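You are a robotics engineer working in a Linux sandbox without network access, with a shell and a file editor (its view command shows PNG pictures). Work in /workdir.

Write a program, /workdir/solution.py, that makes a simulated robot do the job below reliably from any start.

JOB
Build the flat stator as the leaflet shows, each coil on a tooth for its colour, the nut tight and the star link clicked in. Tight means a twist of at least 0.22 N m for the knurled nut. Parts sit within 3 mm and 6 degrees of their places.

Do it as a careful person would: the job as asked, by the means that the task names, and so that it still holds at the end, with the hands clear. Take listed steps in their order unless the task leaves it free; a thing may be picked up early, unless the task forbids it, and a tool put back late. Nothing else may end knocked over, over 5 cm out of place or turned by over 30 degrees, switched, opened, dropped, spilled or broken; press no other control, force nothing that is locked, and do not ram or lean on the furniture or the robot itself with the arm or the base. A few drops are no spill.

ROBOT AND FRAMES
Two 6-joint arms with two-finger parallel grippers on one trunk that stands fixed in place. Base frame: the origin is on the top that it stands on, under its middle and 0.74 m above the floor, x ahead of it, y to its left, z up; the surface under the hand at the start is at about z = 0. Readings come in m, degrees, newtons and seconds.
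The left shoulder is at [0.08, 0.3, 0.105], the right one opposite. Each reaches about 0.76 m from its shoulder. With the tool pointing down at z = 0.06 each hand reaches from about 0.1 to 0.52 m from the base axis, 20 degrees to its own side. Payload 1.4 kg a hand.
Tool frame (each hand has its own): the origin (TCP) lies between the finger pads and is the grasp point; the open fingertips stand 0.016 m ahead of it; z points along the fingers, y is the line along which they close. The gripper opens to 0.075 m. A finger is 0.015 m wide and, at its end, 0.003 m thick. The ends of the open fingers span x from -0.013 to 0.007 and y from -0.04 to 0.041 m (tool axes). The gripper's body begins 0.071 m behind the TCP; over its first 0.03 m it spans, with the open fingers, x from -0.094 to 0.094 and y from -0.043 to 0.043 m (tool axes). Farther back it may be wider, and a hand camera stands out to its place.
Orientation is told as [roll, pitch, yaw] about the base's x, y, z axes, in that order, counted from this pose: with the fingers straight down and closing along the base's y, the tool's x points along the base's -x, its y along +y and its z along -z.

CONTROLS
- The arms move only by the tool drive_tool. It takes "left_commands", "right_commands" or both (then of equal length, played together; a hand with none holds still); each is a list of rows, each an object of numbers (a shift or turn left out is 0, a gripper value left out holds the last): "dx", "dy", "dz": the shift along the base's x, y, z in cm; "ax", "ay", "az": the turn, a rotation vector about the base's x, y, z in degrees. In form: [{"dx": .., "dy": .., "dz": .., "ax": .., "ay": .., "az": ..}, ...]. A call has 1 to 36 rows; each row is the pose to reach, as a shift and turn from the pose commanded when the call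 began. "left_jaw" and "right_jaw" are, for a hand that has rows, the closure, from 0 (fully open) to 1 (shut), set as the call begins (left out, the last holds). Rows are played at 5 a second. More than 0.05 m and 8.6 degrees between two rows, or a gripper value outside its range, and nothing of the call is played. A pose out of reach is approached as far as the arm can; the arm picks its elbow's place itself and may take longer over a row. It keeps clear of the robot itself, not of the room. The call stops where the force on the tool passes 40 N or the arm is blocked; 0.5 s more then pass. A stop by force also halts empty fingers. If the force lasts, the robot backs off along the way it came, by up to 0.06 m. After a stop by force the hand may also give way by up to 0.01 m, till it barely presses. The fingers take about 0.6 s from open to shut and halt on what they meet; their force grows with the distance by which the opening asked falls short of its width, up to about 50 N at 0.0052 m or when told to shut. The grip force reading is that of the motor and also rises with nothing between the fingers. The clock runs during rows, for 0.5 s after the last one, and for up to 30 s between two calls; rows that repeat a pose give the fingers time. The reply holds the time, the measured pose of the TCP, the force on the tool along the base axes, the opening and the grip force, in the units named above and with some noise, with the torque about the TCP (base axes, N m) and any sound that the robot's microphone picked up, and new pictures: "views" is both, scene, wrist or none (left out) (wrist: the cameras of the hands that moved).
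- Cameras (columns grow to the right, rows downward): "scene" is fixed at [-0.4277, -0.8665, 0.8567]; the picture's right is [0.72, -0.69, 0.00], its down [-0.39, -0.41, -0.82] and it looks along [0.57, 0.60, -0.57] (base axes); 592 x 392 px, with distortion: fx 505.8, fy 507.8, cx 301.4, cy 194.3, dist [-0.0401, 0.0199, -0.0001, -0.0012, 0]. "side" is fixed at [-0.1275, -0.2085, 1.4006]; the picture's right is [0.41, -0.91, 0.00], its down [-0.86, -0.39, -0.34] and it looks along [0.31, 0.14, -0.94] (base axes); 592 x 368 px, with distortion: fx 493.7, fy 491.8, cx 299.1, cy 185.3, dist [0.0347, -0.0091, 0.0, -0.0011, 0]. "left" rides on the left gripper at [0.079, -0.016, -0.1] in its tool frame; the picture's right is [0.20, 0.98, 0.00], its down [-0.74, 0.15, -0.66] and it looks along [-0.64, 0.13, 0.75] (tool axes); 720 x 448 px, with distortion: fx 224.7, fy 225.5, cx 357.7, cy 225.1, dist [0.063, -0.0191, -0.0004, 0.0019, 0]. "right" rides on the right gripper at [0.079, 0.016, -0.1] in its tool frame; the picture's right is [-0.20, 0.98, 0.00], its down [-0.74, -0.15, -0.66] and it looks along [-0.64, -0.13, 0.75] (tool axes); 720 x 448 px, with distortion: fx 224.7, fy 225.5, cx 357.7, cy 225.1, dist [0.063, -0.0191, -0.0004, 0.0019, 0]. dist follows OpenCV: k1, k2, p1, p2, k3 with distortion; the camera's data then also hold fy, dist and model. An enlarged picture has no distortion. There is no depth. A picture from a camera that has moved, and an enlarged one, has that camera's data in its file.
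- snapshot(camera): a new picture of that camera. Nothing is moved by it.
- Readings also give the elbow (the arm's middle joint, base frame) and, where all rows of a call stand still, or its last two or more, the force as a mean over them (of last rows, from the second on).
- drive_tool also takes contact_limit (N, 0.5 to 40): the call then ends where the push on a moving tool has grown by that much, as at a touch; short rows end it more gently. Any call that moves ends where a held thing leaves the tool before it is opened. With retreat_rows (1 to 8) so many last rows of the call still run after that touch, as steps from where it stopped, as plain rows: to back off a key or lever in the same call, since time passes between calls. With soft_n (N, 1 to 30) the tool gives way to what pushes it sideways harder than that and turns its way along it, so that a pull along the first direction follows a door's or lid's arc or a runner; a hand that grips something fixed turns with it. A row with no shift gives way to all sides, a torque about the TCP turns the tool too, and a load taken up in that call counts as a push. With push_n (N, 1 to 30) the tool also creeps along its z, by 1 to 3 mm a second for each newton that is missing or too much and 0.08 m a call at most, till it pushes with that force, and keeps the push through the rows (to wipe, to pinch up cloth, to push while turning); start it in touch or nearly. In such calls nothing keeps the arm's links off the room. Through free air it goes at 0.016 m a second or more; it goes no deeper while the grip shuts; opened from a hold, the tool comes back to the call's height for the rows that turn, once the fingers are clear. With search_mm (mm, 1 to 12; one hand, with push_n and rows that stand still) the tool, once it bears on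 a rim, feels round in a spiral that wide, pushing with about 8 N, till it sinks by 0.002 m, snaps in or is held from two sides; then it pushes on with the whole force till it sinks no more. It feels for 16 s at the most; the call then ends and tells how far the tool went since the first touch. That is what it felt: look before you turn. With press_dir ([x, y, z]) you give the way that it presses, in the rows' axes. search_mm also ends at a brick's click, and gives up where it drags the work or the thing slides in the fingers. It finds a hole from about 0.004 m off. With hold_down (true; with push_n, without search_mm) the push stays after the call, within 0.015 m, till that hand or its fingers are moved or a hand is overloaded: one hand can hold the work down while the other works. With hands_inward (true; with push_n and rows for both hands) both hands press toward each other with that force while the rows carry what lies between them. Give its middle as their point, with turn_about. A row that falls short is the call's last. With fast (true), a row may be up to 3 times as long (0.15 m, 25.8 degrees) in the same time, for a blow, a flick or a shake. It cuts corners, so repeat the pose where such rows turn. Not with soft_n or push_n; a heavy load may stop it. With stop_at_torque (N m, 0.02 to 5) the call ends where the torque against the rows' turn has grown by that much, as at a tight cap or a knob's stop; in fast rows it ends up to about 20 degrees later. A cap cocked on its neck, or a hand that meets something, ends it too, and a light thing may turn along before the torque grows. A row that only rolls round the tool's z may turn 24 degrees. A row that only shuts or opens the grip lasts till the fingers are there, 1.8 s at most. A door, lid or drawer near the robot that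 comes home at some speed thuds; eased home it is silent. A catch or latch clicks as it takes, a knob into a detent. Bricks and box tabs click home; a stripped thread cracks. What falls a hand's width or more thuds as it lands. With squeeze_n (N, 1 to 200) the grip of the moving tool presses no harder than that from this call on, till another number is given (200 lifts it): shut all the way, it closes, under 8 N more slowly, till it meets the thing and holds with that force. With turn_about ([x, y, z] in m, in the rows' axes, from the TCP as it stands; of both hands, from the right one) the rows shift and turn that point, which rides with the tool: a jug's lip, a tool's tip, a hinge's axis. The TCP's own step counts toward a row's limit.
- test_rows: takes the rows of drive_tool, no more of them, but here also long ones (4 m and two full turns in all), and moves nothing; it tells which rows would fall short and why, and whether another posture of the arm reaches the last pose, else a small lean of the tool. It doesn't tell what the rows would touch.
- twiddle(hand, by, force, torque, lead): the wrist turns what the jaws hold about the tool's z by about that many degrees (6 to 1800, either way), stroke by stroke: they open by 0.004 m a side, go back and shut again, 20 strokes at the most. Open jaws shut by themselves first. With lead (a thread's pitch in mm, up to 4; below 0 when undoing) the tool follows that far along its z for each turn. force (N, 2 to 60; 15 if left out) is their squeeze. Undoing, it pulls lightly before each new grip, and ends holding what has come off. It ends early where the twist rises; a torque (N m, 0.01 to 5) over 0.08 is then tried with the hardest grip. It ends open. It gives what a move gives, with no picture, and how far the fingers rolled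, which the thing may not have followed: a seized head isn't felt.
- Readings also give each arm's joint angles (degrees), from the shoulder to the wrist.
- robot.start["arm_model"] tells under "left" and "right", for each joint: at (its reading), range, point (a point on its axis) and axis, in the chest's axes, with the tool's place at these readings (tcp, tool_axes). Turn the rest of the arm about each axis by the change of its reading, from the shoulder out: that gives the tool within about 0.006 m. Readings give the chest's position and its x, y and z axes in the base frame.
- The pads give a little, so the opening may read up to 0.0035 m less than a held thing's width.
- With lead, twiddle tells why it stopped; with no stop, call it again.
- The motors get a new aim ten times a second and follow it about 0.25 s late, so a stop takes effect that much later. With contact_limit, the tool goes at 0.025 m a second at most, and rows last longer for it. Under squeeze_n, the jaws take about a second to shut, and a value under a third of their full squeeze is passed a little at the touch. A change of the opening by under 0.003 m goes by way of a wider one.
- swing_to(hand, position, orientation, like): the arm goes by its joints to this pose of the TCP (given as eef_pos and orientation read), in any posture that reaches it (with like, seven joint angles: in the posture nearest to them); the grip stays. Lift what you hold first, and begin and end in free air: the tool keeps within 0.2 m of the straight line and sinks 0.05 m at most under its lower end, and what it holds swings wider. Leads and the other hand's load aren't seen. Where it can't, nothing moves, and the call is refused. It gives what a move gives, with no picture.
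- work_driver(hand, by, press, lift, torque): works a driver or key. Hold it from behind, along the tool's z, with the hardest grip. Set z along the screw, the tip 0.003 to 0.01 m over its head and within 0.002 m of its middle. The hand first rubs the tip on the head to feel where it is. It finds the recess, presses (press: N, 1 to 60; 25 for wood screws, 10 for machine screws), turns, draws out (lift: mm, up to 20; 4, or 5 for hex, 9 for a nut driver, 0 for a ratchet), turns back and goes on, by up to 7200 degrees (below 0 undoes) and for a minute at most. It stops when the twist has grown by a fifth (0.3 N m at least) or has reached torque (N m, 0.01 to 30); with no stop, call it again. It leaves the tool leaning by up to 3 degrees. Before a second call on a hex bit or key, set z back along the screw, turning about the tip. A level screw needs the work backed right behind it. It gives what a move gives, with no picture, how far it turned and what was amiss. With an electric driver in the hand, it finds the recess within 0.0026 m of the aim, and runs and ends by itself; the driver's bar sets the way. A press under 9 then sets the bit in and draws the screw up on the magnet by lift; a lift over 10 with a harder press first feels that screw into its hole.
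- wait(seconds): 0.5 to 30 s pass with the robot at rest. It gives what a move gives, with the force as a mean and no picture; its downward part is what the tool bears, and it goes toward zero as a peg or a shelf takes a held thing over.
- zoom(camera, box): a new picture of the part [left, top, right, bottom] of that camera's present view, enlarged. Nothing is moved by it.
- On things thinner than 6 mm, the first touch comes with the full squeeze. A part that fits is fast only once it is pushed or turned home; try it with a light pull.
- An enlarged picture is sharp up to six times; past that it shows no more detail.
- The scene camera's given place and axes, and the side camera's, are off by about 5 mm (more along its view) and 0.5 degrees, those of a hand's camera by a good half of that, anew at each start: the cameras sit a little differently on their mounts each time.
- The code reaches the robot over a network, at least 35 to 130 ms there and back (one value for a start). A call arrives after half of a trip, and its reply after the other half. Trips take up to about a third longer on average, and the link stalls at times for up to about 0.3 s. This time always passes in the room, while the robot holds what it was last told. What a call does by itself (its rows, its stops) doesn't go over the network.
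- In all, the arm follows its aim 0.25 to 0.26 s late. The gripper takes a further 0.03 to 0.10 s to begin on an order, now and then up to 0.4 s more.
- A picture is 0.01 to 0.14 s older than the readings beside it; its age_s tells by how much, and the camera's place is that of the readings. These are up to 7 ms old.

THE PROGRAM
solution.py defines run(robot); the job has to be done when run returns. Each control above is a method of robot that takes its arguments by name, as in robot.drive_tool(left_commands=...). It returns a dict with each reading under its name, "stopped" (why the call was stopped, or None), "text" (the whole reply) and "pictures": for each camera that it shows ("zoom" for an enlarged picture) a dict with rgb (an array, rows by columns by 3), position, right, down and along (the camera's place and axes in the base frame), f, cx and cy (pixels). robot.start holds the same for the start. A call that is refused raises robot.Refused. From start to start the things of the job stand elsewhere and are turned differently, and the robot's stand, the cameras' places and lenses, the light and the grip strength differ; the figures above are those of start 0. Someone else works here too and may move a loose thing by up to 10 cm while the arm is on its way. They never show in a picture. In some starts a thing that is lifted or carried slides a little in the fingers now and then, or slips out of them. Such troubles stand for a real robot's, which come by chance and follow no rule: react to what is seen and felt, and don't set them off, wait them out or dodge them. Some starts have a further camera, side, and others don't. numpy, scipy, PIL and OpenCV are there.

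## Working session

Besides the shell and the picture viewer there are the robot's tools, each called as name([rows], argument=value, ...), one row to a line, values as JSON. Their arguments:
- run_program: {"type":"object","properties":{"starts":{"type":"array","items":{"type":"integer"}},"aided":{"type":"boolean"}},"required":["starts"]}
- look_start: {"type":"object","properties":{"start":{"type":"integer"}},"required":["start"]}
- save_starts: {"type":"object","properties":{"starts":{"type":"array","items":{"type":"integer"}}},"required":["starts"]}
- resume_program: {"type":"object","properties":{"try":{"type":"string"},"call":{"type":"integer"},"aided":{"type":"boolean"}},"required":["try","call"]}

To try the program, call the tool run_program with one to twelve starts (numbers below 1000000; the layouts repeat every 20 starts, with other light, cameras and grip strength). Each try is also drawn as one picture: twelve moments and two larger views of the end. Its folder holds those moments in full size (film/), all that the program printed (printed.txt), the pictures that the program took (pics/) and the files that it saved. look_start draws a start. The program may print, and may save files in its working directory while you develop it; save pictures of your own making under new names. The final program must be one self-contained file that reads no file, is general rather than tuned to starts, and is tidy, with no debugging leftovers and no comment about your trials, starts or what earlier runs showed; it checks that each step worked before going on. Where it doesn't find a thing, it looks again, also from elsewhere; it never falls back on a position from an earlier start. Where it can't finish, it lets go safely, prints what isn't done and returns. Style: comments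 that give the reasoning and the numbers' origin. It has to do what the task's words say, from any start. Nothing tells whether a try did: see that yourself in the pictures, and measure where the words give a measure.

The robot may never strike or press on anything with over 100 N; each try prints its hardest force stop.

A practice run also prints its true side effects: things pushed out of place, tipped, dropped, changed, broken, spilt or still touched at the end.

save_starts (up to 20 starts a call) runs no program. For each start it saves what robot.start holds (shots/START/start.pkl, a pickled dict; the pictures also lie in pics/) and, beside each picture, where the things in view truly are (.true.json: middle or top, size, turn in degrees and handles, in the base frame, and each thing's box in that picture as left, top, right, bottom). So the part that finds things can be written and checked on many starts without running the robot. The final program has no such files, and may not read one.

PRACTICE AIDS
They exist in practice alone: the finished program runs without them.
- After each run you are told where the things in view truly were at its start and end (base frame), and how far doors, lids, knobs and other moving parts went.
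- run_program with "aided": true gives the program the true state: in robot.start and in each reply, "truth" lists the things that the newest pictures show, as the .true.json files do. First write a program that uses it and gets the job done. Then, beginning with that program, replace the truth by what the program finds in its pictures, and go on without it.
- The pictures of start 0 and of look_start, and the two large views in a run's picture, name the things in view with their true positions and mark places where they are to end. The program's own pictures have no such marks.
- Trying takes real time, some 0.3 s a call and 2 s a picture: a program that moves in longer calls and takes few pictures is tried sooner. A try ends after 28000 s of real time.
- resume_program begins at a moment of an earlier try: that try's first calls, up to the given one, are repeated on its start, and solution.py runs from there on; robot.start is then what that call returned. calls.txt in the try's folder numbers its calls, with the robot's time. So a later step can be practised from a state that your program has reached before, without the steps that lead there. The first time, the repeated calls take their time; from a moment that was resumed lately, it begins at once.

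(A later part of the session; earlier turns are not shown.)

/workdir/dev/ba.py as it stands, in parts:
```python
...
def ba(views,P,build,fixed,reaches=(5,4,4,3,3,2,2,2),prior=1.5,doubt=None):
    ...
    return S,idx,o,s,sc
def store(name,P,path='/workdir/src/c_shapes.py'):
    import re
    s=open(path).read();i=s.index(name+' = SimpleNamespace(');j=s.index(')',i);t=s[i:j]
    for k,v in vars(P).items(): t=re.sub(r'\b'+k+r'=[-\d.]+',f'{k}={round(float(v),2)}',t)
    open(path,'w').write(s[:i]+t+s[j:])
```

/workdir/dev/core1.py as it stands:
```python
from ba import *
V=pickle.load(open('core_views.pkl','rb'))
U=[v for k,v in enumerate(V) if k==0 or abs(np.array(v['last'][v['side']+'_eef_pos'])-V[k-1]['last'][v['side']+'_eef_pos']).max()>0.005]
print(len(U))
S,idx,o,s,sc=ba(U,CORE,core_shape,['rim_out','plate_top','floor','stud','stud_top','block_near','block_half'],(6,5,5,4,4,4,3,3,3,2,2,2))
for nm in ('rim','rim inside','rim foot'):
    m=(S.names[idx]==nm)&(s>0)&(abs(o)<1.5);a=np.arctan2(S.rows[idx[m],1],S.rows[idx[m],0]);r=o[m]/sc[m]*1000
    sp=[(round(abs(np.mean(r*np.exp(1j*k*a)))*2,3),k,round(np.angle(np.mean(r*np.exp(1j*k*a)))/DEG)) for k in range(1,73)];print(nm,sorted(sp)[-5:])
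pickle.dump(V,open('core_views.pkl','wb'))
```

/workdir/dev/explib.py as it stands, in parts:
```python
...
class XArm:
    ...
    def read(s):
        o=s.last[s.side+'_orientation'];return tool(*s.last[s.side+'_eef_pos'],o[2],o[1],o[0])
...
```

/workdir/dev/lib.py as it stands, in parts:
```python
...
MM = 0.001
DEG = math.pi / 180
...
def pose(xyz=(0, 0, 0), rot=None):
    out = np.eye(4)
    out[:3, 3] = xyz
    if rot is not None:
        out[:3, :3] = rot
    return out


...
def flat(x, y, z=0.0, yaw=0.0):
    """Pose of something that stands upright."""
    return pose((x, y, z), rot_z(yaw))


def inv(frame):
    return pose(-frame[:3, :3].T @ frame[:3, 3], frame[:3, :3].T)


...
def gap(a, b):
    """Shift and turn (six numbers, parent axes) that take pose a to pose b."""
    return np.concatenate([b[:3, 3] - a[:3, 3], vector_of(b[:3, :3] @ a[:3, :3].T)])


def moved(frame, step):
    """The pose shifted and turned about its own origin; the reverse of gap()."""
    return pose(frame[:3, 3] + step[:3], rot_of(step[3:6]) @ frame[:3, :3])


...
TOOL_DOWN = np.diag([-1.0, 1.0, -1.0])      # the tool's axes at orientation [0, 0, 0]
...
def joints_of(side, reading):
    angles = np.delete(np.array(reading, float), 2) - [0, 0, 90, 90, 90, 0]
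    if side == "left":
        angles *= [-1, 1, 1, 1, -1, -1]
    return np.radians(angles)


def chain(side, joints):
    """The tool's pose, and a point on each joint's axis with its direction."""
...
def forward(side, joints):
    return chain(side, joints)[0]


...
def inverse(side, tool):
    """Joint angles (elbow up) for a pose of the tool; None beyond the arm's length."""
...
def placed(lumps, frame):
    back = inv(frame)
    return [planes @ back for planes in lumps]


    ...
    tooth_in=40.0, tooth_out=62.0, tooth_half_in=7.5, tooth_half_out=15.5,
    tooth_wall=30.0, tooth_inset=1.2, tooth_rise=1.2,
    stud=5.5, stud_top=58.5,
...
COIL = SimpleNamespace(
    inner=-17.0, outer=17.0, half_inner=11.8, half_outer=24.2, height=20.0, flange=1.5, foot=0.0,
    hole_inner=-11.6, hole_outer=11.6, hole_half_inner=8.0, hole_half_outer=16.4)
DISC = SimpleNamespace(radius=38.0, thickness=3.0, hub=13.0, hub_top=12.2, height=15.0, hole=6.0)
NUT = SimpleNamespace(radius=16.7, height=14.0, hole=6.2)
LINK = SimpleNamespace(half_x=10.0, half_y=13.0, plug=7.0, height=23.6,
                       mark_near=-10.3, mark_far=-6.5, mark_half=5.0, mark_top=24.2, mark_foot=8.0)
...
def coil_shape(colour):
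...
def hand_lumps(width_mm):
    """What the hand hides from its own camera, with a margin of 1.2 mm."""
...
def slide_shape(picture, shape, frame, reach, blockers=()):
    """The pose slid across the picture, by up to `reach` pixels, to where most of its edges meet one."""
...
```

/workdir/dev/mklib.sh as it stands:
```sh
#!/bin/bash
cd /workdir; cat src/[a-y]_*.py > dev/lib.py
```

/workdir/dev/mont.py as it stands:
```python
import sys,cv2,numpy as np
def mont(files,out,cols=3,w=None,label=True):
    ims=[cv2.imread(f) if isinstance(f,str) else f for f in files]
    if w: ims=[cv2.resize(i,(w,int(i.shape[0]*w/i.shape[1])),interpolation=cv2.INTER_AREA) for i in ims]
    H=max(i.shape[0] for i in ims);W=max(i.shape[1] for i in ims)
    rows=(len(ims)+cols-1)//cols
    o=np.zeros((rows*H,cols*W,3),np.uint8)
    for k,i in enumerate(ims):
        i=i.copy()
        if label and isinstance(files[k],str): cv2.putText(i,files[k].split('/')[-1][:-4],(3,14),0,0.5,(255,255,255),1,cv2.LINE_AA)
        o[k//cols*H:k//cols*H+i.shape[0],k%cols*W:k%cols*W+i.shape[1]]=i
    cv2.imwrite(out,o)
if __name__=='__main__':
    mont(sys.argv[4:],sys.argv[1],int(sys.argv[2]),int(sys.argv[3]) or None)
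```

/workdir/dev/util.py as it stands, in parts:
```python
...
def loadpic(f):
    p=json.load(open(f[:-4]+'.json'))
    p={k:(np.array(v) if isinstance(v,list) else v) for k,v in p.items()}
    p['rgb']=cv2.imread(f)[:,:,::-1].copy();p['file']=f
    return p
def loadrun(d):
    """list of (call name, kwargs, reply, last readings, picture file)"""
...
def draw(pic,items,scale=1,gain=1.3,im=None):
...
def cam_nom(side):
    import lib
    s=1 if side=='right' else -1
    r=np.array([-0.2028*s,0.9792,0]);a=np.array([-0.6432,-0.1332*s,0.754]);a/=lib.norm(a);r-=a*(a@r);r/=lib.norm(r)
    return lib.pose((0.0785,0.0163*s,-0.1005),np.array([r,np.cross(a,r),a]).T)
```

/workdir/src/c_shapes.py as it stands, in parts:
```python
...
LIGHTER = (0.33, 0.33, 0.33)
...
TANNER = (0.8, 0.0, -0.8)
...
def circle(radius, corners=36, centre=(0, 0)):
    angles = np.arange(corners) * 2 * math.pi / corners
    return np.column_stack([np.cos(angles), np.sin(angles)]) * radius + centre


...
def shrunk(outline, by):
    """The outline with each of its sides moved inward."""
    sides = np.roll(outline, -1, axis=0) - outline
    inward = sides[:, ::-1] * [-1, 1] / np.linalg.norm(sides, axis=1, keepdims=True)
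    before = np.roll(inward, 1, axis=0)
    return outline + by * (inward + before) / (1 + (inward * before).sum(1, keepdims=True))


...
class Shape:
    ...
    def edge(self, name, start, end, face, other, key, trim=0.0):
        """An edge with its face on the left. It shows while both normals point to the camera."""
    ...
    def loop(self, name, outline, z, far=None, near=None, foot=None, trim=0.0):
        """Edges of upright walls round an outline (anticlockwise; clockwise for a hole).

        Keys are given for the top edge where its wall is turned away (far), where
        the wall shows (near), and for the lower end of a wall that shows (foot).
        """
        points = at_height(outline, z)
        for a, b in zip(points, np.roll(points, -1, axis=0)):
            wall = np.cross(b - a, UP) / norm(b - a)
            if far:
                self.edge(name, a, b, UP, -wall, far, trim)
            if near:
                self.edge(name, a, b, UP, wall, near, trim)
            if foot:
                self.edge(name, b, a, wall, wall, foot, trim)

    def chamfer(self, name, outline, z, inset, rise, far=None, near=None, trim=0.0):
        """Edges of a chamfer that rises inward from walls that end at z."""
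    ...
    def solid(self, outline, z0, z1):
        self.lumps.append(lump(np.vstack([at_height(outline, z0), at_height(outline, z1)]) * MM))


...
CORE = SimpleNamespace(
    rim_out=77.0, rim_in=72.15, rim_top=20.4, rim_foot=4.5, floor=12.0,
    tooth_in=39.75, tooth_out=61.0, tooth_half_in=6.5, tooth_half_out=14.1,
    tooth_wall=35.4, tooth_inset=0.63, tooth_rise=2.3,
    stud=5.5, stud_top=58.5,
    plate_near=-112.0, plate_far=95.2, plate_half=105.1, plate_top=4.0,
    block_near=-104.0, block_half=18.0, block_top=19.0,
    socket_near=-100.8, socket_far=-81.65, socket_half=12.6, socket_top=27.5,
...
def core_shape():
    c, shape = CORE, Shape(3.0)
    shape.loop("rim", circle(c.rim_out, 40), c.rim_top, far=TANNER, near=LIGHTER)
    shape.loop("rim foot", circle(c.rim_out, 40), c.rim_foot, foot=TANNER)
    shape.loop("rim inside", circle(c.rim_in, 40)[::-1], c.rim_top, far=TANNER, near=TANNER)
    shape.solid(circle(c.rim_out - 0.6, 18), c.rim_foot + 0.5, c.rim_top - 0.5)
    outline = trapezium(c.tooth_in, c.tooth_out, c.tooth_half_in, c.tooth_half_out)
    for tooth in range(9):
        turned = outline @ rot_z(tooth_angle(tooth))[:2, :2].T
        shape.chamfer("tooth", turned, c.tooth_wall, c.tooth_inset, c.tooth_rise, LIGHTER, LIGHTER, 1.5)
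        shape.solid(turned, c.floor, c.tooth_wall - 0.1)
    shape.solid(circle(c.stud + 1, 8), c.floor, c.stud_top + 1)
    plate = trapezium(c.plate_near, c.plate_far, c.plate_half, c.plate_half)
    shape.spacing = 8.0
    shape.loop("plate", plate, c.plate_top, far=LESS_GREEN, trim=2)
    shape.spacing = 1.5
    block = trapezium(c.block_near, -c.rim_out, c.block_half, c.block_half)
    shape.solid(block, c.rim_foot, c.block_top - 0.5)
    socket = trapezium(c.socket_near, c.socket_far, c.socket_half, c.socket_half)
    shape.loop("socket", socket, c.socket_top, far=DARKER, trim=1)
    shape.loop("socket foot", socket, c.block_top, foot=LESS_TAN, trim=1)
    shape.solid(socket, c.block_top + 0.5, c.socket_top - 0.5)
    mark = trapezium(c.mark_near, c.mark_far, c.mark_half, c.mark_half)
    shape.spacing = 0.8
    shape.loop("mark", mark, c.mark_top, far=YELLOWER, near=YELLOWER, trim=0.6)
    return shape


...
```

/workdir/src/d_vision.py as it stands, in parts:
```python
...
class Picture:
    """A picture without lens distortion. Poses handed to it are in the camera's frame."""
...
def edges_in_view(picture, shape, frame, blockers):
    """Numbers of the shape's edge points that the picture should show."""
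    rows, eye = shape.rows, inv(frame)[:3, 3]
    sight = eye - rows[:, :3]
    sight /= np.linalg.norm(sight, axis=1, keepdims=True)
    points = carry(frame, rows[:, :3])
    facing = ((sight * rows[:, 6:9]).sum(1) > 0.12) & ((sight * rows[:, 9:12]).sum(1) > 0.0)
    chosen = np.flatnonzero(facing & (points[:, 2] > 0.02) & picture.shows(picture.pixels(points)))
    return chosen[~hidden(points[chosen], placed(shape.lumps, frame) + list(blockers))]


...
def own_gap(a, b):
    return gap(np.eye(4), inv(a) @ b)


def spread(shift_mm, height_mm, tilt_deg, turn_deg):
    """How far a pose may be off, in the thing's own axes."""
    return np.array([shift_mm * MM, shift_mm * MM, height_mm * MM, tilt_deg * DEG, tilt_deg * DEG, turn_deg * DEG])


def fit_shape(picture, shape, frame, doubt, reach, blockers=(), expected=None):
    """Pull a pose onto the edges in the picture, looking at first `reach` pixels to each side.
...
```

View /workdir/dev/m.png

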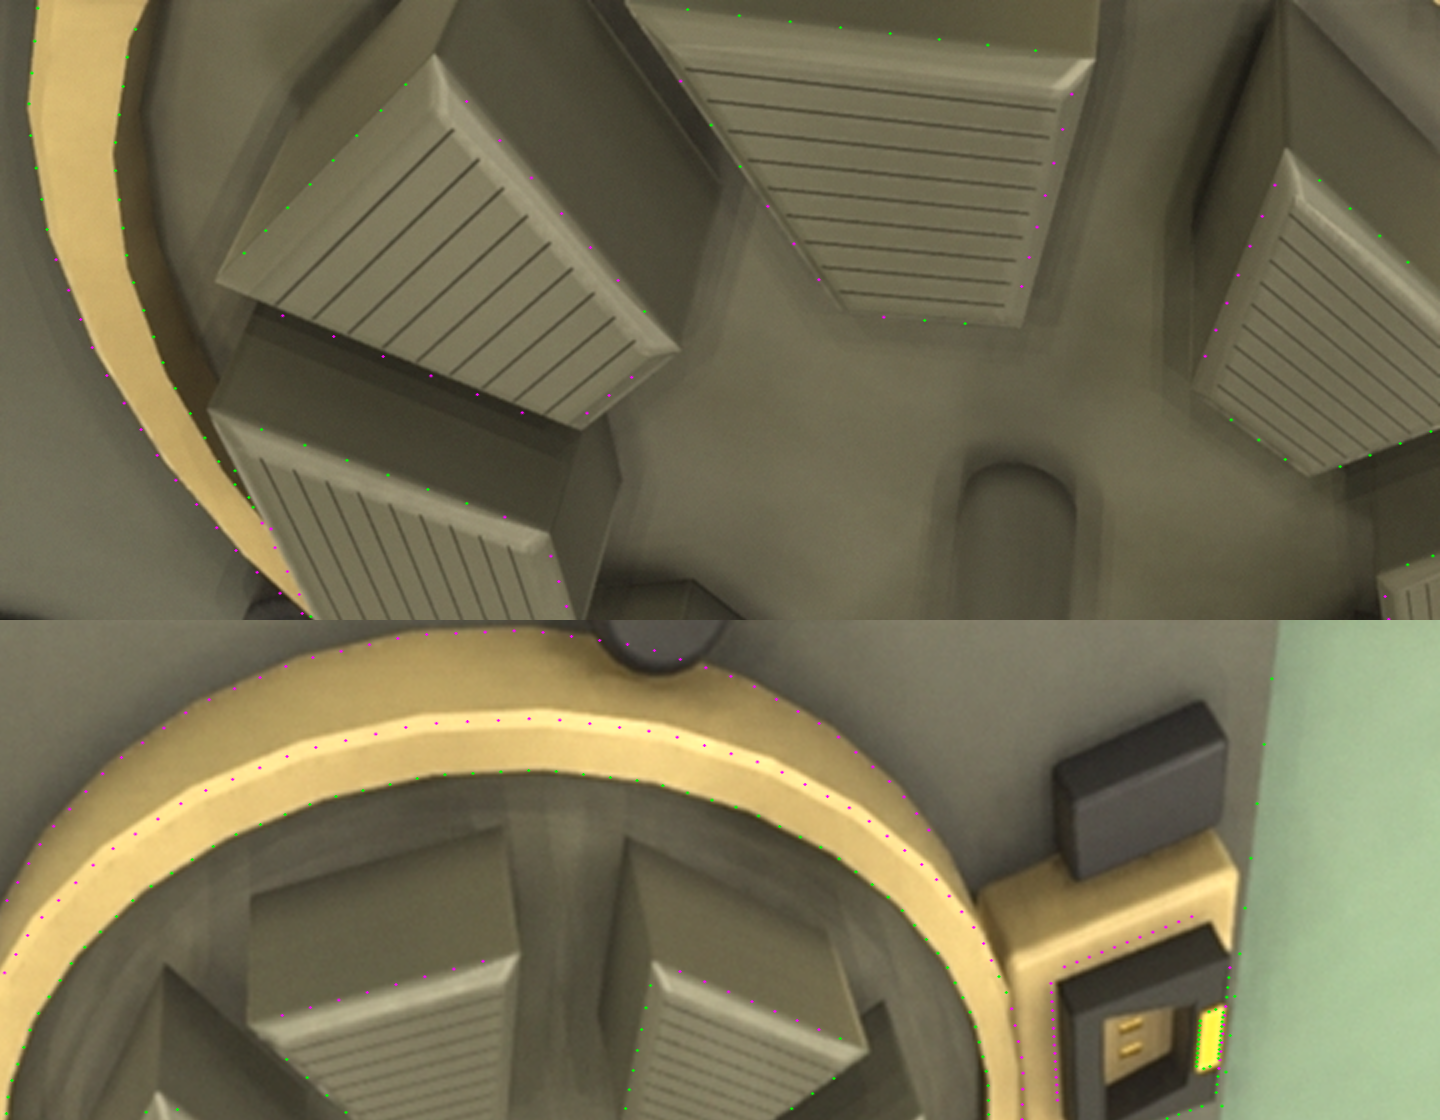

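```bash
cd /workdir; python3 - <<'E'
s=open('/workdir/src/c_shapes.py').read()
s=s.replace('self.edge(name, b, a, wall, wall, foot, trim)','self.edge(name, a, b, wall, wall, foot, trim)')
s=s.replace('shape.loop("rim", circle(c.rim_out, 40), c.rim_top, far=TANNER, near=LIGHTER)','shape.chamfer("rim", circle(c.rim_out, 40), c.rim_top - c.rim_rise, c.rim_inset, c.rim_rise, TANNER, LIGHTER)')
s=s.replace('rim_foot=4.5,','rim_foot=4.5, rim_inset=1.0, rim_rise=1.0,').replace('c.rim_foot + 0.5, c.rim_top - 0.5','c.rim_foot + 0.5, c.rim_top - 1')
s=s.replace('tooth_inset=0.63, tooth_rise=2.3','tooth_inset=1.2, tooth_rise=1.2').replace('block_top=19.0','block_top=21.0')
open('/workdir/src/c_shapes.py','w').write(s)
s=open('/workdir/dev/core1.py').read()
s=s.replace("print(len(U))","V3=pickle.load(open('core_views3.pkl','rb'));U+=V3+[dict(v) for v in V3*4]")+"\nstore('CORE',CORE);pickle.dump(V3,open('core_views3.pkl','wb'))\n"
s=s.replace("print(nm,sorted(sp)[-5:])","print(nm,np.array(sorted(sp)[-3:]).tolist())")
open('/workdir/dev/core1.py','w').write(s)
E
dev/mklib.sh; cd dev; python3 core1.py >/dev/null; ./mklib.sh;  python3 core1.py
```

```text
rim_in=71.83(0.01), rim_top=20.48(0.03), rim_foot=4.77(0.07), rim_inset=0.65(0.01), rim_rise=0.95(0.02), tooth_in=39.08(0.02), tooth_out=60.83(0.02), tooth_half_in=6.70(0.02), tooth_half_out=14.63(0.03), tooth_wall=36.05(0.04), tooth_inset=-0.06(0.02), tooth_rise=0.30(0.03), plate_near=-111.75(0.02), plate_far=94.85(0.02), plate_half=104.81(0.02), block_top=20.84(0.04), socket_near=-100.52(0.02), socket_far=-81.35(0.01), socket_half=12.54(0.01), socket_top=27.30(0.05), mark_near=-100.25(0.02), mark_far=-97.43(0.02), mark_half=5.11(0.02), mark_top=27.59(0.04)
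  mark: n 3376 found 0.99 mean 0.06 mad 0.19 str 19.9
  plate: n 14098 found 0.99 mean 0.02 mad 0.13 str 3.5
  rim: n 23278 found 0.94 mean -0.01 mad 0.15 str 10.4
  rim foot: n 660 found 0.95 mean -0.11 mad 0.21 str 5.7
  rim inside: n 26647 found 0.99 mean 0.01 mad 0.11 str 8.6
  socket: n 4073 found 0.77 mean 0.12 mad 0.17 str 15.6
  socket foot: n 2827 found 0.99 mean -0.02 mad 0.11 str 8.8
  tooth: n 46291 found 0.65 mean -0.04 mad 0.30 str 6.5
rim [[0.02, 1.0, -85.0], [0.024, 3.0, -14.0], [0.024, 4.0, -171.0]]
rim inside [[0.005, 3.0, -106.0], [0.009, 2.0, -127.0], [0.009, 9.0, -2.0]]
rim foot [[0.042, 5.0, -166.0], [0.049, 1.0, -33.0], [0.063, 2.0, 109.0]]
```

```bash
cd /workdir; python3 - <<'E'
import re
s=open('/workdir/src/c_shapes.py').read()
s=s.replace('shape.chamfer("tooth", turned, c.tooth_wall, c.tooth_inset, c.tooth_rise, LIGHTER, LIGHTER, 1.5)','shape.loop("tooth", turned, c.tooth_wall, near=LIGHTER, trim=1.5)')
s=re.sub(r' tooth_inset=[-\d.]+, tooth_rise=[-\d.]+,','',s)
s=re.sub(r'rim_in=[\d.]+','rim_in=71.95',s)
s=s.replace('c.floor, c.tooth_wall - 0.1)','c.floor, c.tooth_wall + 1)').replace('shape.solid(turned,','shape.solid(shrunk(turned, 0.05),')
open('/workdir/src/c_shapes.py','w').write(s)
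s=open('/workdir/dev/core1.py').read().replace("['rim_out',","['rim_in',").replace("for nm in ('rim','rim inside','rim foot')","for nm in ()")
open('/workdir/dev/core1.py','w').write(s)
s=open('/workdir/src/d_vision.py').read().replace("sum(1) > 0.0)","sum(1) > 0.05)")
open('/workdir/src/d_vision.py','w').write(s)
E
dev/mklib.sh; cd dev; python3 core1.py; ./mklib.sh
cat > cal0.py <<'E'
from util import *;from lib import *
from scipy.optimize import least_squares
V=pickle.load(open('core_views.pkl','rb'));S=core_shape()
for v in V:
    pic=Picture(loadpic(v['file']));ft=fit_shape(pic,S,v['pose'],spread(15,15,5,5),8,v['bl']);v['pose']=ft.pose;v['share']=ft.share;v['place']=pic.place;v['firm']=ft.firmness
pickle.dump(V,open('core_views.pkl','wb'))
print(np.percentile([v['share'] for v in V],[0,5,50]))
E
python3 cal0.py
cat > cal1.py <<'E'
from util import *;from lib import *
from scipy.optimize import least_squares
V=pickle.load(open('core_views.pkl','rb'))
def readq(v):
    s=v['side'];L=v['last'];q=joints_of(s,L[s+'_joint angles'])
    T=pose(L[s+'_eef_pos'],Rotation.from_euler('xyz',L[s+'_orientation'],degrees=True).as_matrix()@TOOL_DOWN)
    return inverse(s,T),T
for run in ['006_start2','006_start22','006_start10']:
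  for side in ('left','right'):
    U=[v for v in V if v['run']==run and v['side']==side and v['share']>.7]
    Q=[readq(v)[0] for v in U]
    Cs=np.array([own_gap(cam_nom(side),inv(readq(v)[1])@v['place']) for v in U])*[1e3,1e3,1e3,57.3,57.3,57.3]
    print(run,side,len(U),'reported cam in tool',Cs.mean(0),Cs.std(0))
    def res(p,U=U[:36]):
        C=moved(cam_nom(side),p[6:12]);o=[]
        for v,q in zip(U,Q):
            W=v['W']@flat(p[12],p[13],0,p[14]);T=W@inv(v['pose'])@inv(C)
            o.append(gap(forward(side,q+p[:6]),T)*[1e3,1e3,1e3,57.3,57.3,57.3])
        return np.array(o)
    sg=np.r_[[3*DEG]*6,[3*MM]*3,[.3*DEG]*3,.3*MM,.3*MM,.1*DEG]
    r=least_squares(lambda p:np.r_[(res(p)*[1,1,1,4,4,4]).ravel(),p/sg],np.zeros(15),x_scale=sg)
    print('  raw',res(np.zeros(15)).mean(0),res(np.zeros(15)).std(0))
    print('  dq',r.x[:6]/DEG,'cam',r.x[6:9]/MM,r.x[9:12]/DEG,'W',r.x[12:14]/MM,'res',res(r.x).mean(0),res(r.x).std(0))
E
python3 cal1.py
```

```text
rim_out=77.12(0.01), rim_top=20.51(0.03), rim_foot=4.76(0.07), rim_inset=0.64(0.02), rim_rise=0.93(0.02), tooth_in=39.14(0.01), tooth_out=60.83(0.01), tooth_half_in=6.74(0.01), tooth_half_out=14.58(0.01), tooth_wall=36.11(0.04), plate_near=-111.93(0.02), plate_far=95.02(0.02), plate_half=104.98(0.02), block_top=20.84(0.05), socket_near=-100.69(0.03), socket_far=-81.50(0.01), socket_half=12.55(0.02), socket_top=27.33(0.05), mark_near=-100.43(0.02), mark_far=-97.60(0.02), mark_half=5.13(0.02), mark_top=27.61(0.05)
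  mark: n 3321 found 0.99 mean 0.06 mad 0.20 str 19.9
  plate: n 14036 found 0.99 mean 0.02 mad 0.14 str 3.5
  rim: n 18926 found 0.94 mean -0.02 mad 0.16 str 10.5
  rim foot: n 665 found 0.95 mean -0.11 mad 0.22 str 5.7
  rim inside: n 24067 found 0.99 mean 0.00 mad 0.11 str 8.5
  socket: n 3880 found 0.76 mean 0.13 mad 0.16 str 15.7
  socket foot: n 2827 found 0.99 mean -0.01 mad 0.10 str 8.8
  tooth: n 20385 found 0.94 mean -0.03 mad 0.23 str 8.6
[0.3  0.93 0.96]
006_start2 left 67 reported cam in tool [-0.27  0.04  0.23  0.05  0.08  0.04] [0.31 0.34 0.3  0.08 0.04 0.04]
  raw [ 1.73  3.81 -3.09  1.78  1.14  3.28] [3.15 2.14 1.18 0.49 0.48 0.16]
  dq [ 0.77  0.7   0.33  1.21 -0.79 -2.81] cam [ 1.87 -3.92 -3.98] [0.21 0.39 0.04] W [-0.31 -0.02] res [ 0.1   0.01  0.    0.02 -0.02 -0.01] [0.7  0.85 0.82 0.16 0.16 0.15]
006_start2 right 67 reported cam in tool [-0.32  0.   -0.77 -0.06  0.03 -0.  ] [0.38 0.29 0.2  0.05 0.06 0.05]
  raw [ 2.5  -2.08 -4.14 -1.03  0.55  0.12] [2.42 1.49 0.77 0.22 0.21 0.12]
  dq [-0.64  0.53  0.13  0.5   0.04 -0.61] cam [-3.58 -0.78  0.83] [ 0.04  0.07 -0.  ] W [-0.54 -0.26] res [ 0.17  0.08  0.   -0.03  0.    0.01] [0.68 0.7  0.55 0.15 0.17 0.12]
006_start22 left 67 reported cam in tool [ 0.55  0.13  0.14  0.05 -0.03  0.06] [0.52 0.38 0.42 0.04 0.04 0.04]
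  raw [ 0.38  8.45 -5.77  1.97  0.9   3.06] [1.12 1.99 1.38 0.38 0.44 0.14]
  dq [ 0.78  0.72  0.35  1.19 -0.82 -2.43] cam [ 3.    1.36 -1.36] [ 0.12  0.1  -0.07] W [-0.28 -0.05] res [ 0.09  0.02 -0.    0.02 -0.02 -0.01] [0.79 0.83 0.84 0.15 0.16 0.14]
006_start22 right 67 reported cam in tool [-0.5   1.04 -0.58  0.   -0.03  0.08] [0.47 0.47 0.37 0.04 0.03 0.03]
  raw [ 0.88 -3.58 -0.6  -1.02  0.58  0.25] [1.32 1.87 0.83 0.23 0.19 0.12]
  dq [-0.63  0.53  0.07  0.57  0.04 -0.66] cam [-1.75  2.35 -2.44] [-0.01  0.03 -0.06] W [-0.5  -0.21] res [ 0.16  0.06  0.   -0.02 -0.    0.01] [0.67 0.71 0.53 0.16 0.17 0.12]
006_start10 left 67 reported cam in tool [ 0.31 -0.57 -0.57 -0.02  0.05 -0.1 ] [0.54 0.39 0.33 0.05 0.05 0.04]
  raw [-3.28 -0.25 -2.   -1.12  0.86  0.82] [1.04 1.58 1.72 0.24 0.3  0.22]
  dq [ 0.35 -0.45  1.12 -0.88  1.42 -0.52] cam [ 0.84 -0.84 -0.33] [0.04 0.04 0.01] W [ 0.45 -0.31] res [-0.14  0.1  -0.04  0.02 -0.06  0.01] [0.7  0.75 0.94 0.1  0.15 0.14]
006_start10 right 33 reported cam in tool [-0.1   0.83 -0.65  0.04  0.07 -0.07] [0.76 0.6  0.6  0.05 0.05 0.04]
  raw [ 5.18 -3.74 -4.89 -2.94 -1.78 -0.37] [2.41 1.05 1.55 0.33 0.59 0.25]
  dq [ 0.34  1.21 -0.74  0.92  3.1   0.31] cam [1.59 0.19 0.06] [ 0.01  0.13 -0.  ] W [-0.48 -0.81] res [ 0.16  0.27  0.06 -0.11 -0.07 -0.02] [0.73 0.77 1.65 0.1  0.12 0.15]
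```

```bash
cd /workdir/dev; cat >> util.py <<'E'
def readpose(L,s):
    import lib
    return lib.pose(L[s+'_eef_pos'],lib.Rotation.from_euler('xyz',L[s+'_orientation'],degrees=True).as_matrix()@lib.TOOL_DOWN)
def commands(R):
    import lib
    cmd={};out=[]
    for n,kw,r,last,f in R:
        if n=='swing_to': cmd[kw['hand']]=readpose({'a_eef_pos':kw['position'],'a_orientation':kw['orientation']},'a')
        if n=='drive_tool':
            for s in cmd:
                if s+'_commands' in kw:
                    w=kw[s+'_commands'][-1];cmd[s]=lib.moved(cmd[s],np.array([w.get(k,0) for k in ('dx','dy','dz','ax','ay','az')])*[.01,.01,.01,lib.DEG,lib.DEG,lib.DEG])
        out.append(dict(cmd))
    return out
def plot(panels,out,cols=3,w=420,h=220):
    ims=[]
    for title,series in panels:
        im=np.full((h,w,3),255,np.uint8);X=np.concatenate([s[0] for s in series]);Y=np.concatenate([s[1] for s in series])
        x0,x1,y0,y1=X.min(),X.max()+1e-9,Y.min(),Y.max()+1e-9
        for k,s in enumerate(series):
            col=[(200,0,0),(0,0,220),(0,150,0),(0,140,220),(160,0,160),(0,0,0)][k%6]
            P=np.c_[40+(np.array(s[0])-x0)/(x1-x0)*(w-50),h-20-(np.array(s[1])-y0)/(y1-y0)*(h-40)].astype(int)
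            for p in P: cv2.circle(im,tuple(int(v) for v in p),2,col,-1)
            if len(s)>2: cv2.polylines(im,[P.astype(np.int32)],False,col,1)
        for t,p in ((title,(60,12)),(f'{y1:.2f}',(0,24)),(f'{y0:.2f}',(0,h-20)),(f'{x0:.2f}',(35,h-4)),(f'{x1:.2f}',(w-50,h-4))): cv2.putText(im,t,p,0,.4,(0,0,0))
        ims.append(im)
    mont(ims,out,cols)
E
cat > cal2.py <<'E'
from util import *;from lib import *
from scipy.optimize import least_squares
V=pickle.load(open('core_views.pkl','rb'))
pan=[];RES=[]
for run in ['006_start2','006_start22','006_start10']:
  CM=commands(loadrun('../runs/'+run))
  for side in ('left','right'):
    U=[v for v in V if v['run']==run and v['side']==side and v['share']>.8]
    Q=np.array([inverse(side,readpose(v['last'],side)) for v in U]);QC=np.array([inverse(side,CM[v['i']][side]) for v in U])
    def grav(q):
        T,p,a=chain(side,q);ms=[(1,(p[1]+p[2])/2,1.2),(2,(p[2]+p[3])/2,0.9),(3,p[4]-a[4]*0.04,0.45),(4,p[5]+a[5]*0.02,0.4),(5,p[5]+a[5]*0.08,0.6)]
        return np.array([sum(np.cross(c-p[j],[0,0,-9.81*m])@a[j] for k,c,m in ms if k>=j) for j in range(6)])
    G=np.array([grav(q) for q in Q]);E=QC-Q;SG=np.tanh(E/(.1*DEG))
    def true(p,v): return v['W']@flat(p[12],p[13],0,p[14])@inv(v['pose'])@inv(moved(cam_nom(side),p[6:12]))
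    def res(p): return np.array([gap(forward(side,q+p[:6]+p[15:21]*s+p[21:27]*g),true(p,v))*[1e3,1e3,1e3,57.3,57.3,57.3] for v,q,s,g in zip(U[:36],Q,SG,G)])
    sg=np.r_[[3*DEG]*6,[3*MM]*3,[.3*DEG]*3,1*MM,1*MM,.1*DEG,[.3*DEG]*6,[.3*DEG]*6]
    r=least_squares(lambda p:np.r_[(res(p)*[3,3,3,15,15,15]).ravel(),p/sg],np.zeros(27),x_scale=sg);p=r.x
    print(run,side,'dq',p[:6]/DEG,'cam',p[6:9]/MM,p[9:12]/DEG,'W',p[12:14]/MM,'\n   lash',p[15:21]/DEG,'flex',p[21:]/DEG,'res',res(p).std(0),'\n   lag',np.abs(E[:36]).mean(0)/DEG,E[:36].mean(0)/DEG)
    QT=np.array([inverse(side,true(p,v)) for v in U]);RES.append((Q,QT,G,E))
    if run=='006_start2' and side=='right':
        for j in range(6): pan.append((f'j{j+1} cmd(blue) read(red) true',[(np.arange(31),(X[36:,j]-X0[36,j])/DEG,1) for X,X0 in ((QC,Q),(Q,Q),(QT,QT))]))
for j in range(6): pan.append((f'j{j+1} true-read vs '+('lag' if j in(0,5) else 'grav'),[((E[:36,j]/DEG if j in (0,5) else G[:36,j]),(lambda d:d-d.mean())((QT-Q)[:36,j]/DEG)) for Q,QT,G,E in RES]))
plot(pan,'m.png')
E
rm m.png; python3 cal2.py
```

```text
006_start2 left dq [ 0.38 -0.66 -0.54  1.2  -0.71 -3.19] cam [ 2.11 -3.78 -1.58] [0.13 0.27 0.  ] W [-4.22  0.09] 
   lash [-0.01 -0.08 -0.06 -0.02 -0.02 -0.04] flex [-0.    0.09  0.25  0.64  0.78  0.  ] res [0.62 0.58 0.71 0.11 0.07 0.14] 
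   lag [0.09 0.24 0.34 0.3  0.21 0.3 ] [-0.04  0.09 -0.2   0.09 -0.01 -0.04]
006_start2 right dq [-0.24  0.02  0.16  0.82  0.04 -0.23] cam [-3.87 -1.27  3.72] [0.05 0.07 0.  ] W [-3.72 -0.69] 
   lash [-0.03 -0.01 -0.01  0.01 -0.08 -0.03] flex [-0.   -0.01  0.01  0.89  0.74  0.  ] res [0.56 0.39 0.29 0.06 0.07 0.11] 
   lag [0.09 0.14 0.19 0.19 0.3  0.32] [-0.01  0.02  0.01 -0.06  0.02 -0.04]
006_start22 left dq [ 0.39 -0.52 -0.94  1.35 -0.74 -2.79] cam [3.15 1.6  1.23] [ 0.06 -0.04 -0.11] W [-3.84 -0.18] 
   lash [-0.03 -0.06 -0.05 -0.05  0.   -0.02] flex [0.   0.09 0.29 0.5  1.02 0.  ] res [0.73 0.54 0.77 0.11 0.08 0.14] 
   lag [0.08 0.21 0.27 0.24 0.23 0.31] [ 0.01  0.05 -0.14  0.06 -0.    0.01]
006_start22 right dq [-0.24  0.03 -0.45  0.93  0.04 -0.29] cam [-1.99  1.9   0.41] [-0.01  0.02 -0.06] W [-3.5 -0.4] 
   lash [-0.04  0.   -0.   -0.03 -0.08 -0.03] flex [-0.    0.    0.1   0.75  0.83  0.  ] res [0.55 0.42 0.34 0.06 0.07 0.11] 
   lag [0.07 0.14 0.15 0.23 0.27 0.28] [ 0.   -0.    0.04 -0.05  0.03  0.  ]
006_start10 left dq [ 0.6  -0.15 -1.97 -0.26  1.42 -0.27] cam [ 1.1  -1.21  1.7 ] [0.03 0.02 0.02] W [ 3.37 -1.18] 
   lash [-0.06 -0.04 -0.02 -0.02 -0.08 -0.05] flex [-0.    0.04  0.35  0.3   0.71  0.  ] res [0.54 0.49 0.73 0.08 0.07 0.12] 
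   lag [0.13 0.28 0.35 0.27 0.27 0.29] [ 0.02 -0.01 -0.03  0.04  0.   -0.01]
006_start10 right dq [ 0.17  0.83 -1.33  0.66  3.11  0.11] cam [1.32 0.32 0.91] [ 0.04  0.11 -0.  ] W [-1.2  -4.32] 
   lash [-0.04  0.01  0.05  0.02 -0.05 -0.06] flex [ 0.   -0.05  0.33  0.18  0.44  0.  ] res [0.6  0.6  1.33 0.09 0.08 0.14] 
   lag [0.12 0.36 0.51 0.33 0.29 0.3 ] [ 0.05 -0.    0.01 -0.04 -0.05 -0.  ]
```

View /workdir/dev/m.png

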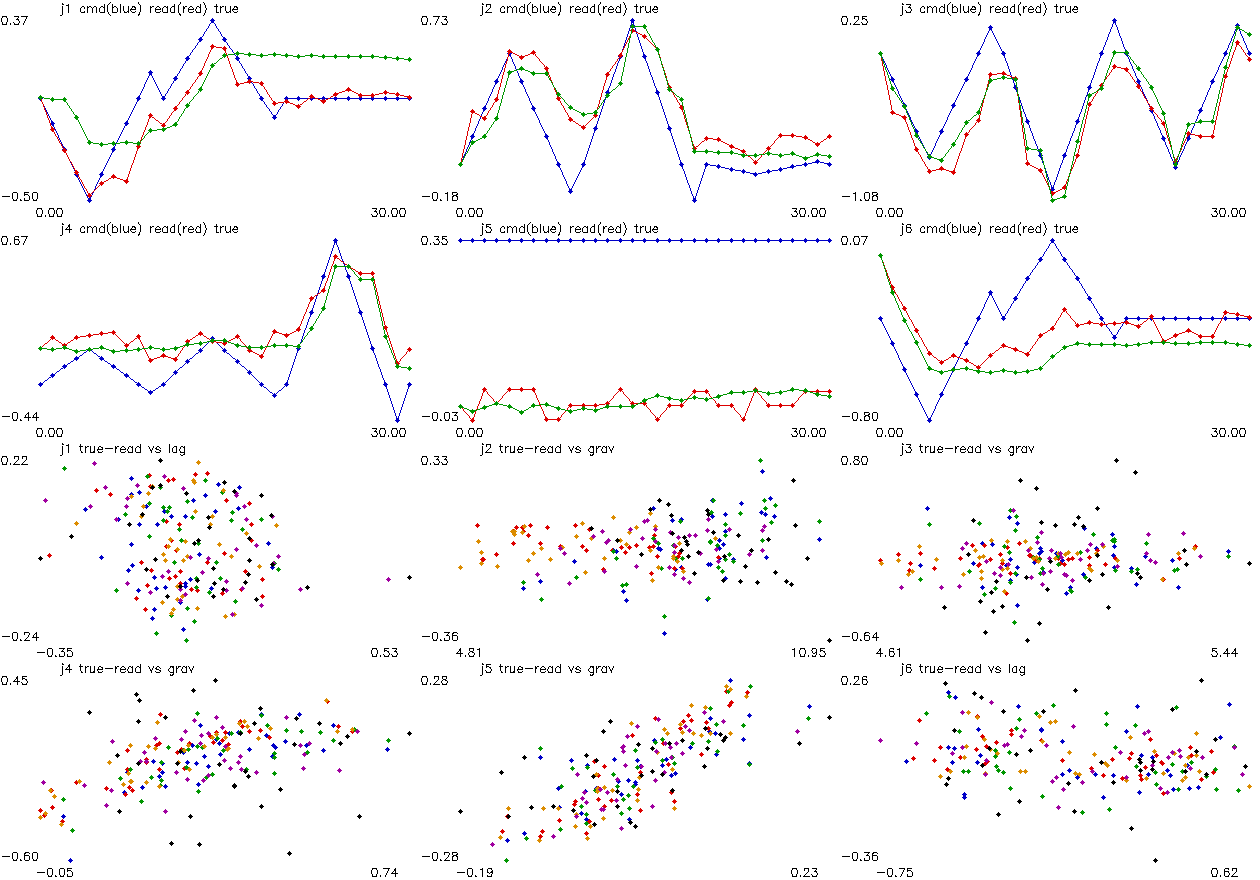

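```bash
cd /workdir/dev; cat > parts0.py <<'E'
from ba import *
R=[x for x in loadrun('../runs/004_start15') if x[4]]
def near(idx,S,W,yaws):
    out=[]
    for i in idx:
        n,kw,r,last,f=R[i];side=kw['camera'];pic=Picture(loadpic(f));bl=placed(hand_lumps(75),inv(cam_nom(side)))
        fs=[]
        for y in yaws:
          for dz in (0,0.005):
            F=slide_shape(pic,S,inv(pic.place)@W@flat(0,0,dz,y*DEG),110,bl);F=slide_shape(pic,S,F,30,bl)
            fs.append((fit_shape(pic,S,F,spread(10,10,3,5),25,bl),y))
        ft,y=max(fs,key=lambda x:x[0].share);print(y,round(ft.share,2),end='; ')
        out.append(dict(file=f,pose=ft.pose,bl=bl,pic=pic,expected=ft.pose))
    print();return out
jobs=[('COIL',COIL,lambda:coil_shape('red'),range(17,23),flat(0.303,-0.421,0,162*DEG),(0,180),['inner','outer','height']),
('LINK',LINK,link_shape,list(range(7,15))+list(range(29,33)),flat(0.307,-0.263,0,43*DEG),(90,-90),['half_y','mark_top']),
('NUT',NUT,nut_shape,[25,26],flat(0.448,-0.256),(0,),['radius','height']),
('DISC',DISC,disc_shape,[33,34,35],flat(0.452,0.323),(0,),['radius','height'])]
ims=[];ALL={}
for name,P,build,idx,W,yaws,fixed in jobs:
    V=near(idx,build(),W,yaws);S=ba(V,P,build,fixed,(10,8,8,6,6,5,4,3,3,2,2))[0];store(name,P)
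    ims+=[draw(v['pic'],[(S,v['pose'],v['bl'])])[:,100:620] for v in (V[1],V[-1 if name=='DISC' else -4 if name=='LINK' else 0])]
    ALL[name]=[{k:x for k,x in v.items() if k!='pic'} for v in V]
pickle.dump(ALL,open('part_views.pkl','wb'))
mont(ims,'m.png',4,450)
E
rm m.png; python3 parts0.py
```

```text
0 0.72; 0 0.73; 0 1.0; 0 0.76; 0 0.72; 0 0.81; 
half_inner=11.00(0.05), half_outer=23.38(0.06), flange=3.00(0.08), foot=0.09(0.13), hole_inner=-11.46(0.04), hole_outer=11.46(0.03), hole_half_inner=7.11(0.04), hole_half_outer=15.46(0.05)
  flange: n 87 found 1.00 mean 0.00 mad 0.13 str 5.2
  foot: n 87 found 1.00 mean 0.00 mad 0.06 str 9.4
  hole: n 360 found 0.92 mean 0.03 mad 0.05 str 17.8
  top: n 317 found 0.94 mean 0.02 mad 0.06 str 15.3
90 0.99; 90 0.9; 90 0.88; 90 0.87; 90 0.87; 90 0.92; 90 1.0; 90 0.93; 90 0.9; 90 0.89; 90 0.86; 90 0.94; 
half_x=9.97(0.02), plug=6.73(0.06), height=23.36(0.04), mark_near=-10.36(0.02), mark_far=-6.58(0.03), mark_half=5.10(0.01), mark_foot=6.95(0.08)
  corner: n 182 found 0.98 mean 0.25 mad 0.47 str 3.7
  foot: n 255 found 0.90 mean -0.04 mad 0.30 str 2.8
  mark: n 498 found 1.00 mean -0.01 mad 0.13 str 22.3
  stripe: n 82 found 1.00 mean 0.08 mad 0.22 str 14.9
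  top: n 480 found 0.81 mean -0.06 mad 0.27 str 4.2
0 0.94; 0 0.78; 
hole=6.35(0.02)
  foot: n 27 found 0.00 mean nan mad nan str 0.0
  hole: n 64 found 1.00 mean -0.01 mad 0.19 str 14.8
  top: n 127 found 0.52 mean 0.16 mad 1.46 str 14.5
0 0.82; 0 0.75; 0 0.84; 
thickness=2.98(0.05), hub=14.07(0.06), hub_top=12.02(0.09), hole=6.56(0.03)
  hole: n 99 found 1.00 mean 0.00 mad 0.04 str 19.7
  hub: n 42 found 0.95 mean 0.04 mad 0.10 str 10.4
  top: n 373 found 1.00 mean 0.01 mad 0.15 str 13.1/workdir/dev/ba.py:31: RuntimeWarning: Mean of empty slice.
  if m.any(): ok=m&(s>0);print(f'  {nm}: n {m.sum()} found {np.mean((s[m]>0)&(abs(o[m])<1)):.2f} mean {o[ok].mean():.2f} mad {np.median(abs(o[ok]))*1.48:.2f} str {np.median(s[m]):.1f}')
numpy/_core/_methods.py:144: RuntimeWarning: invalid value encountered in scalar divide
  ret = ret.dtype.type(ret / rcount)
numpy/_core/fromnumeric.py:3860: RuntimeWarning: Mean of empty slice.
  return _methods._mean(a, axis=axis, dtype=dtype,
```

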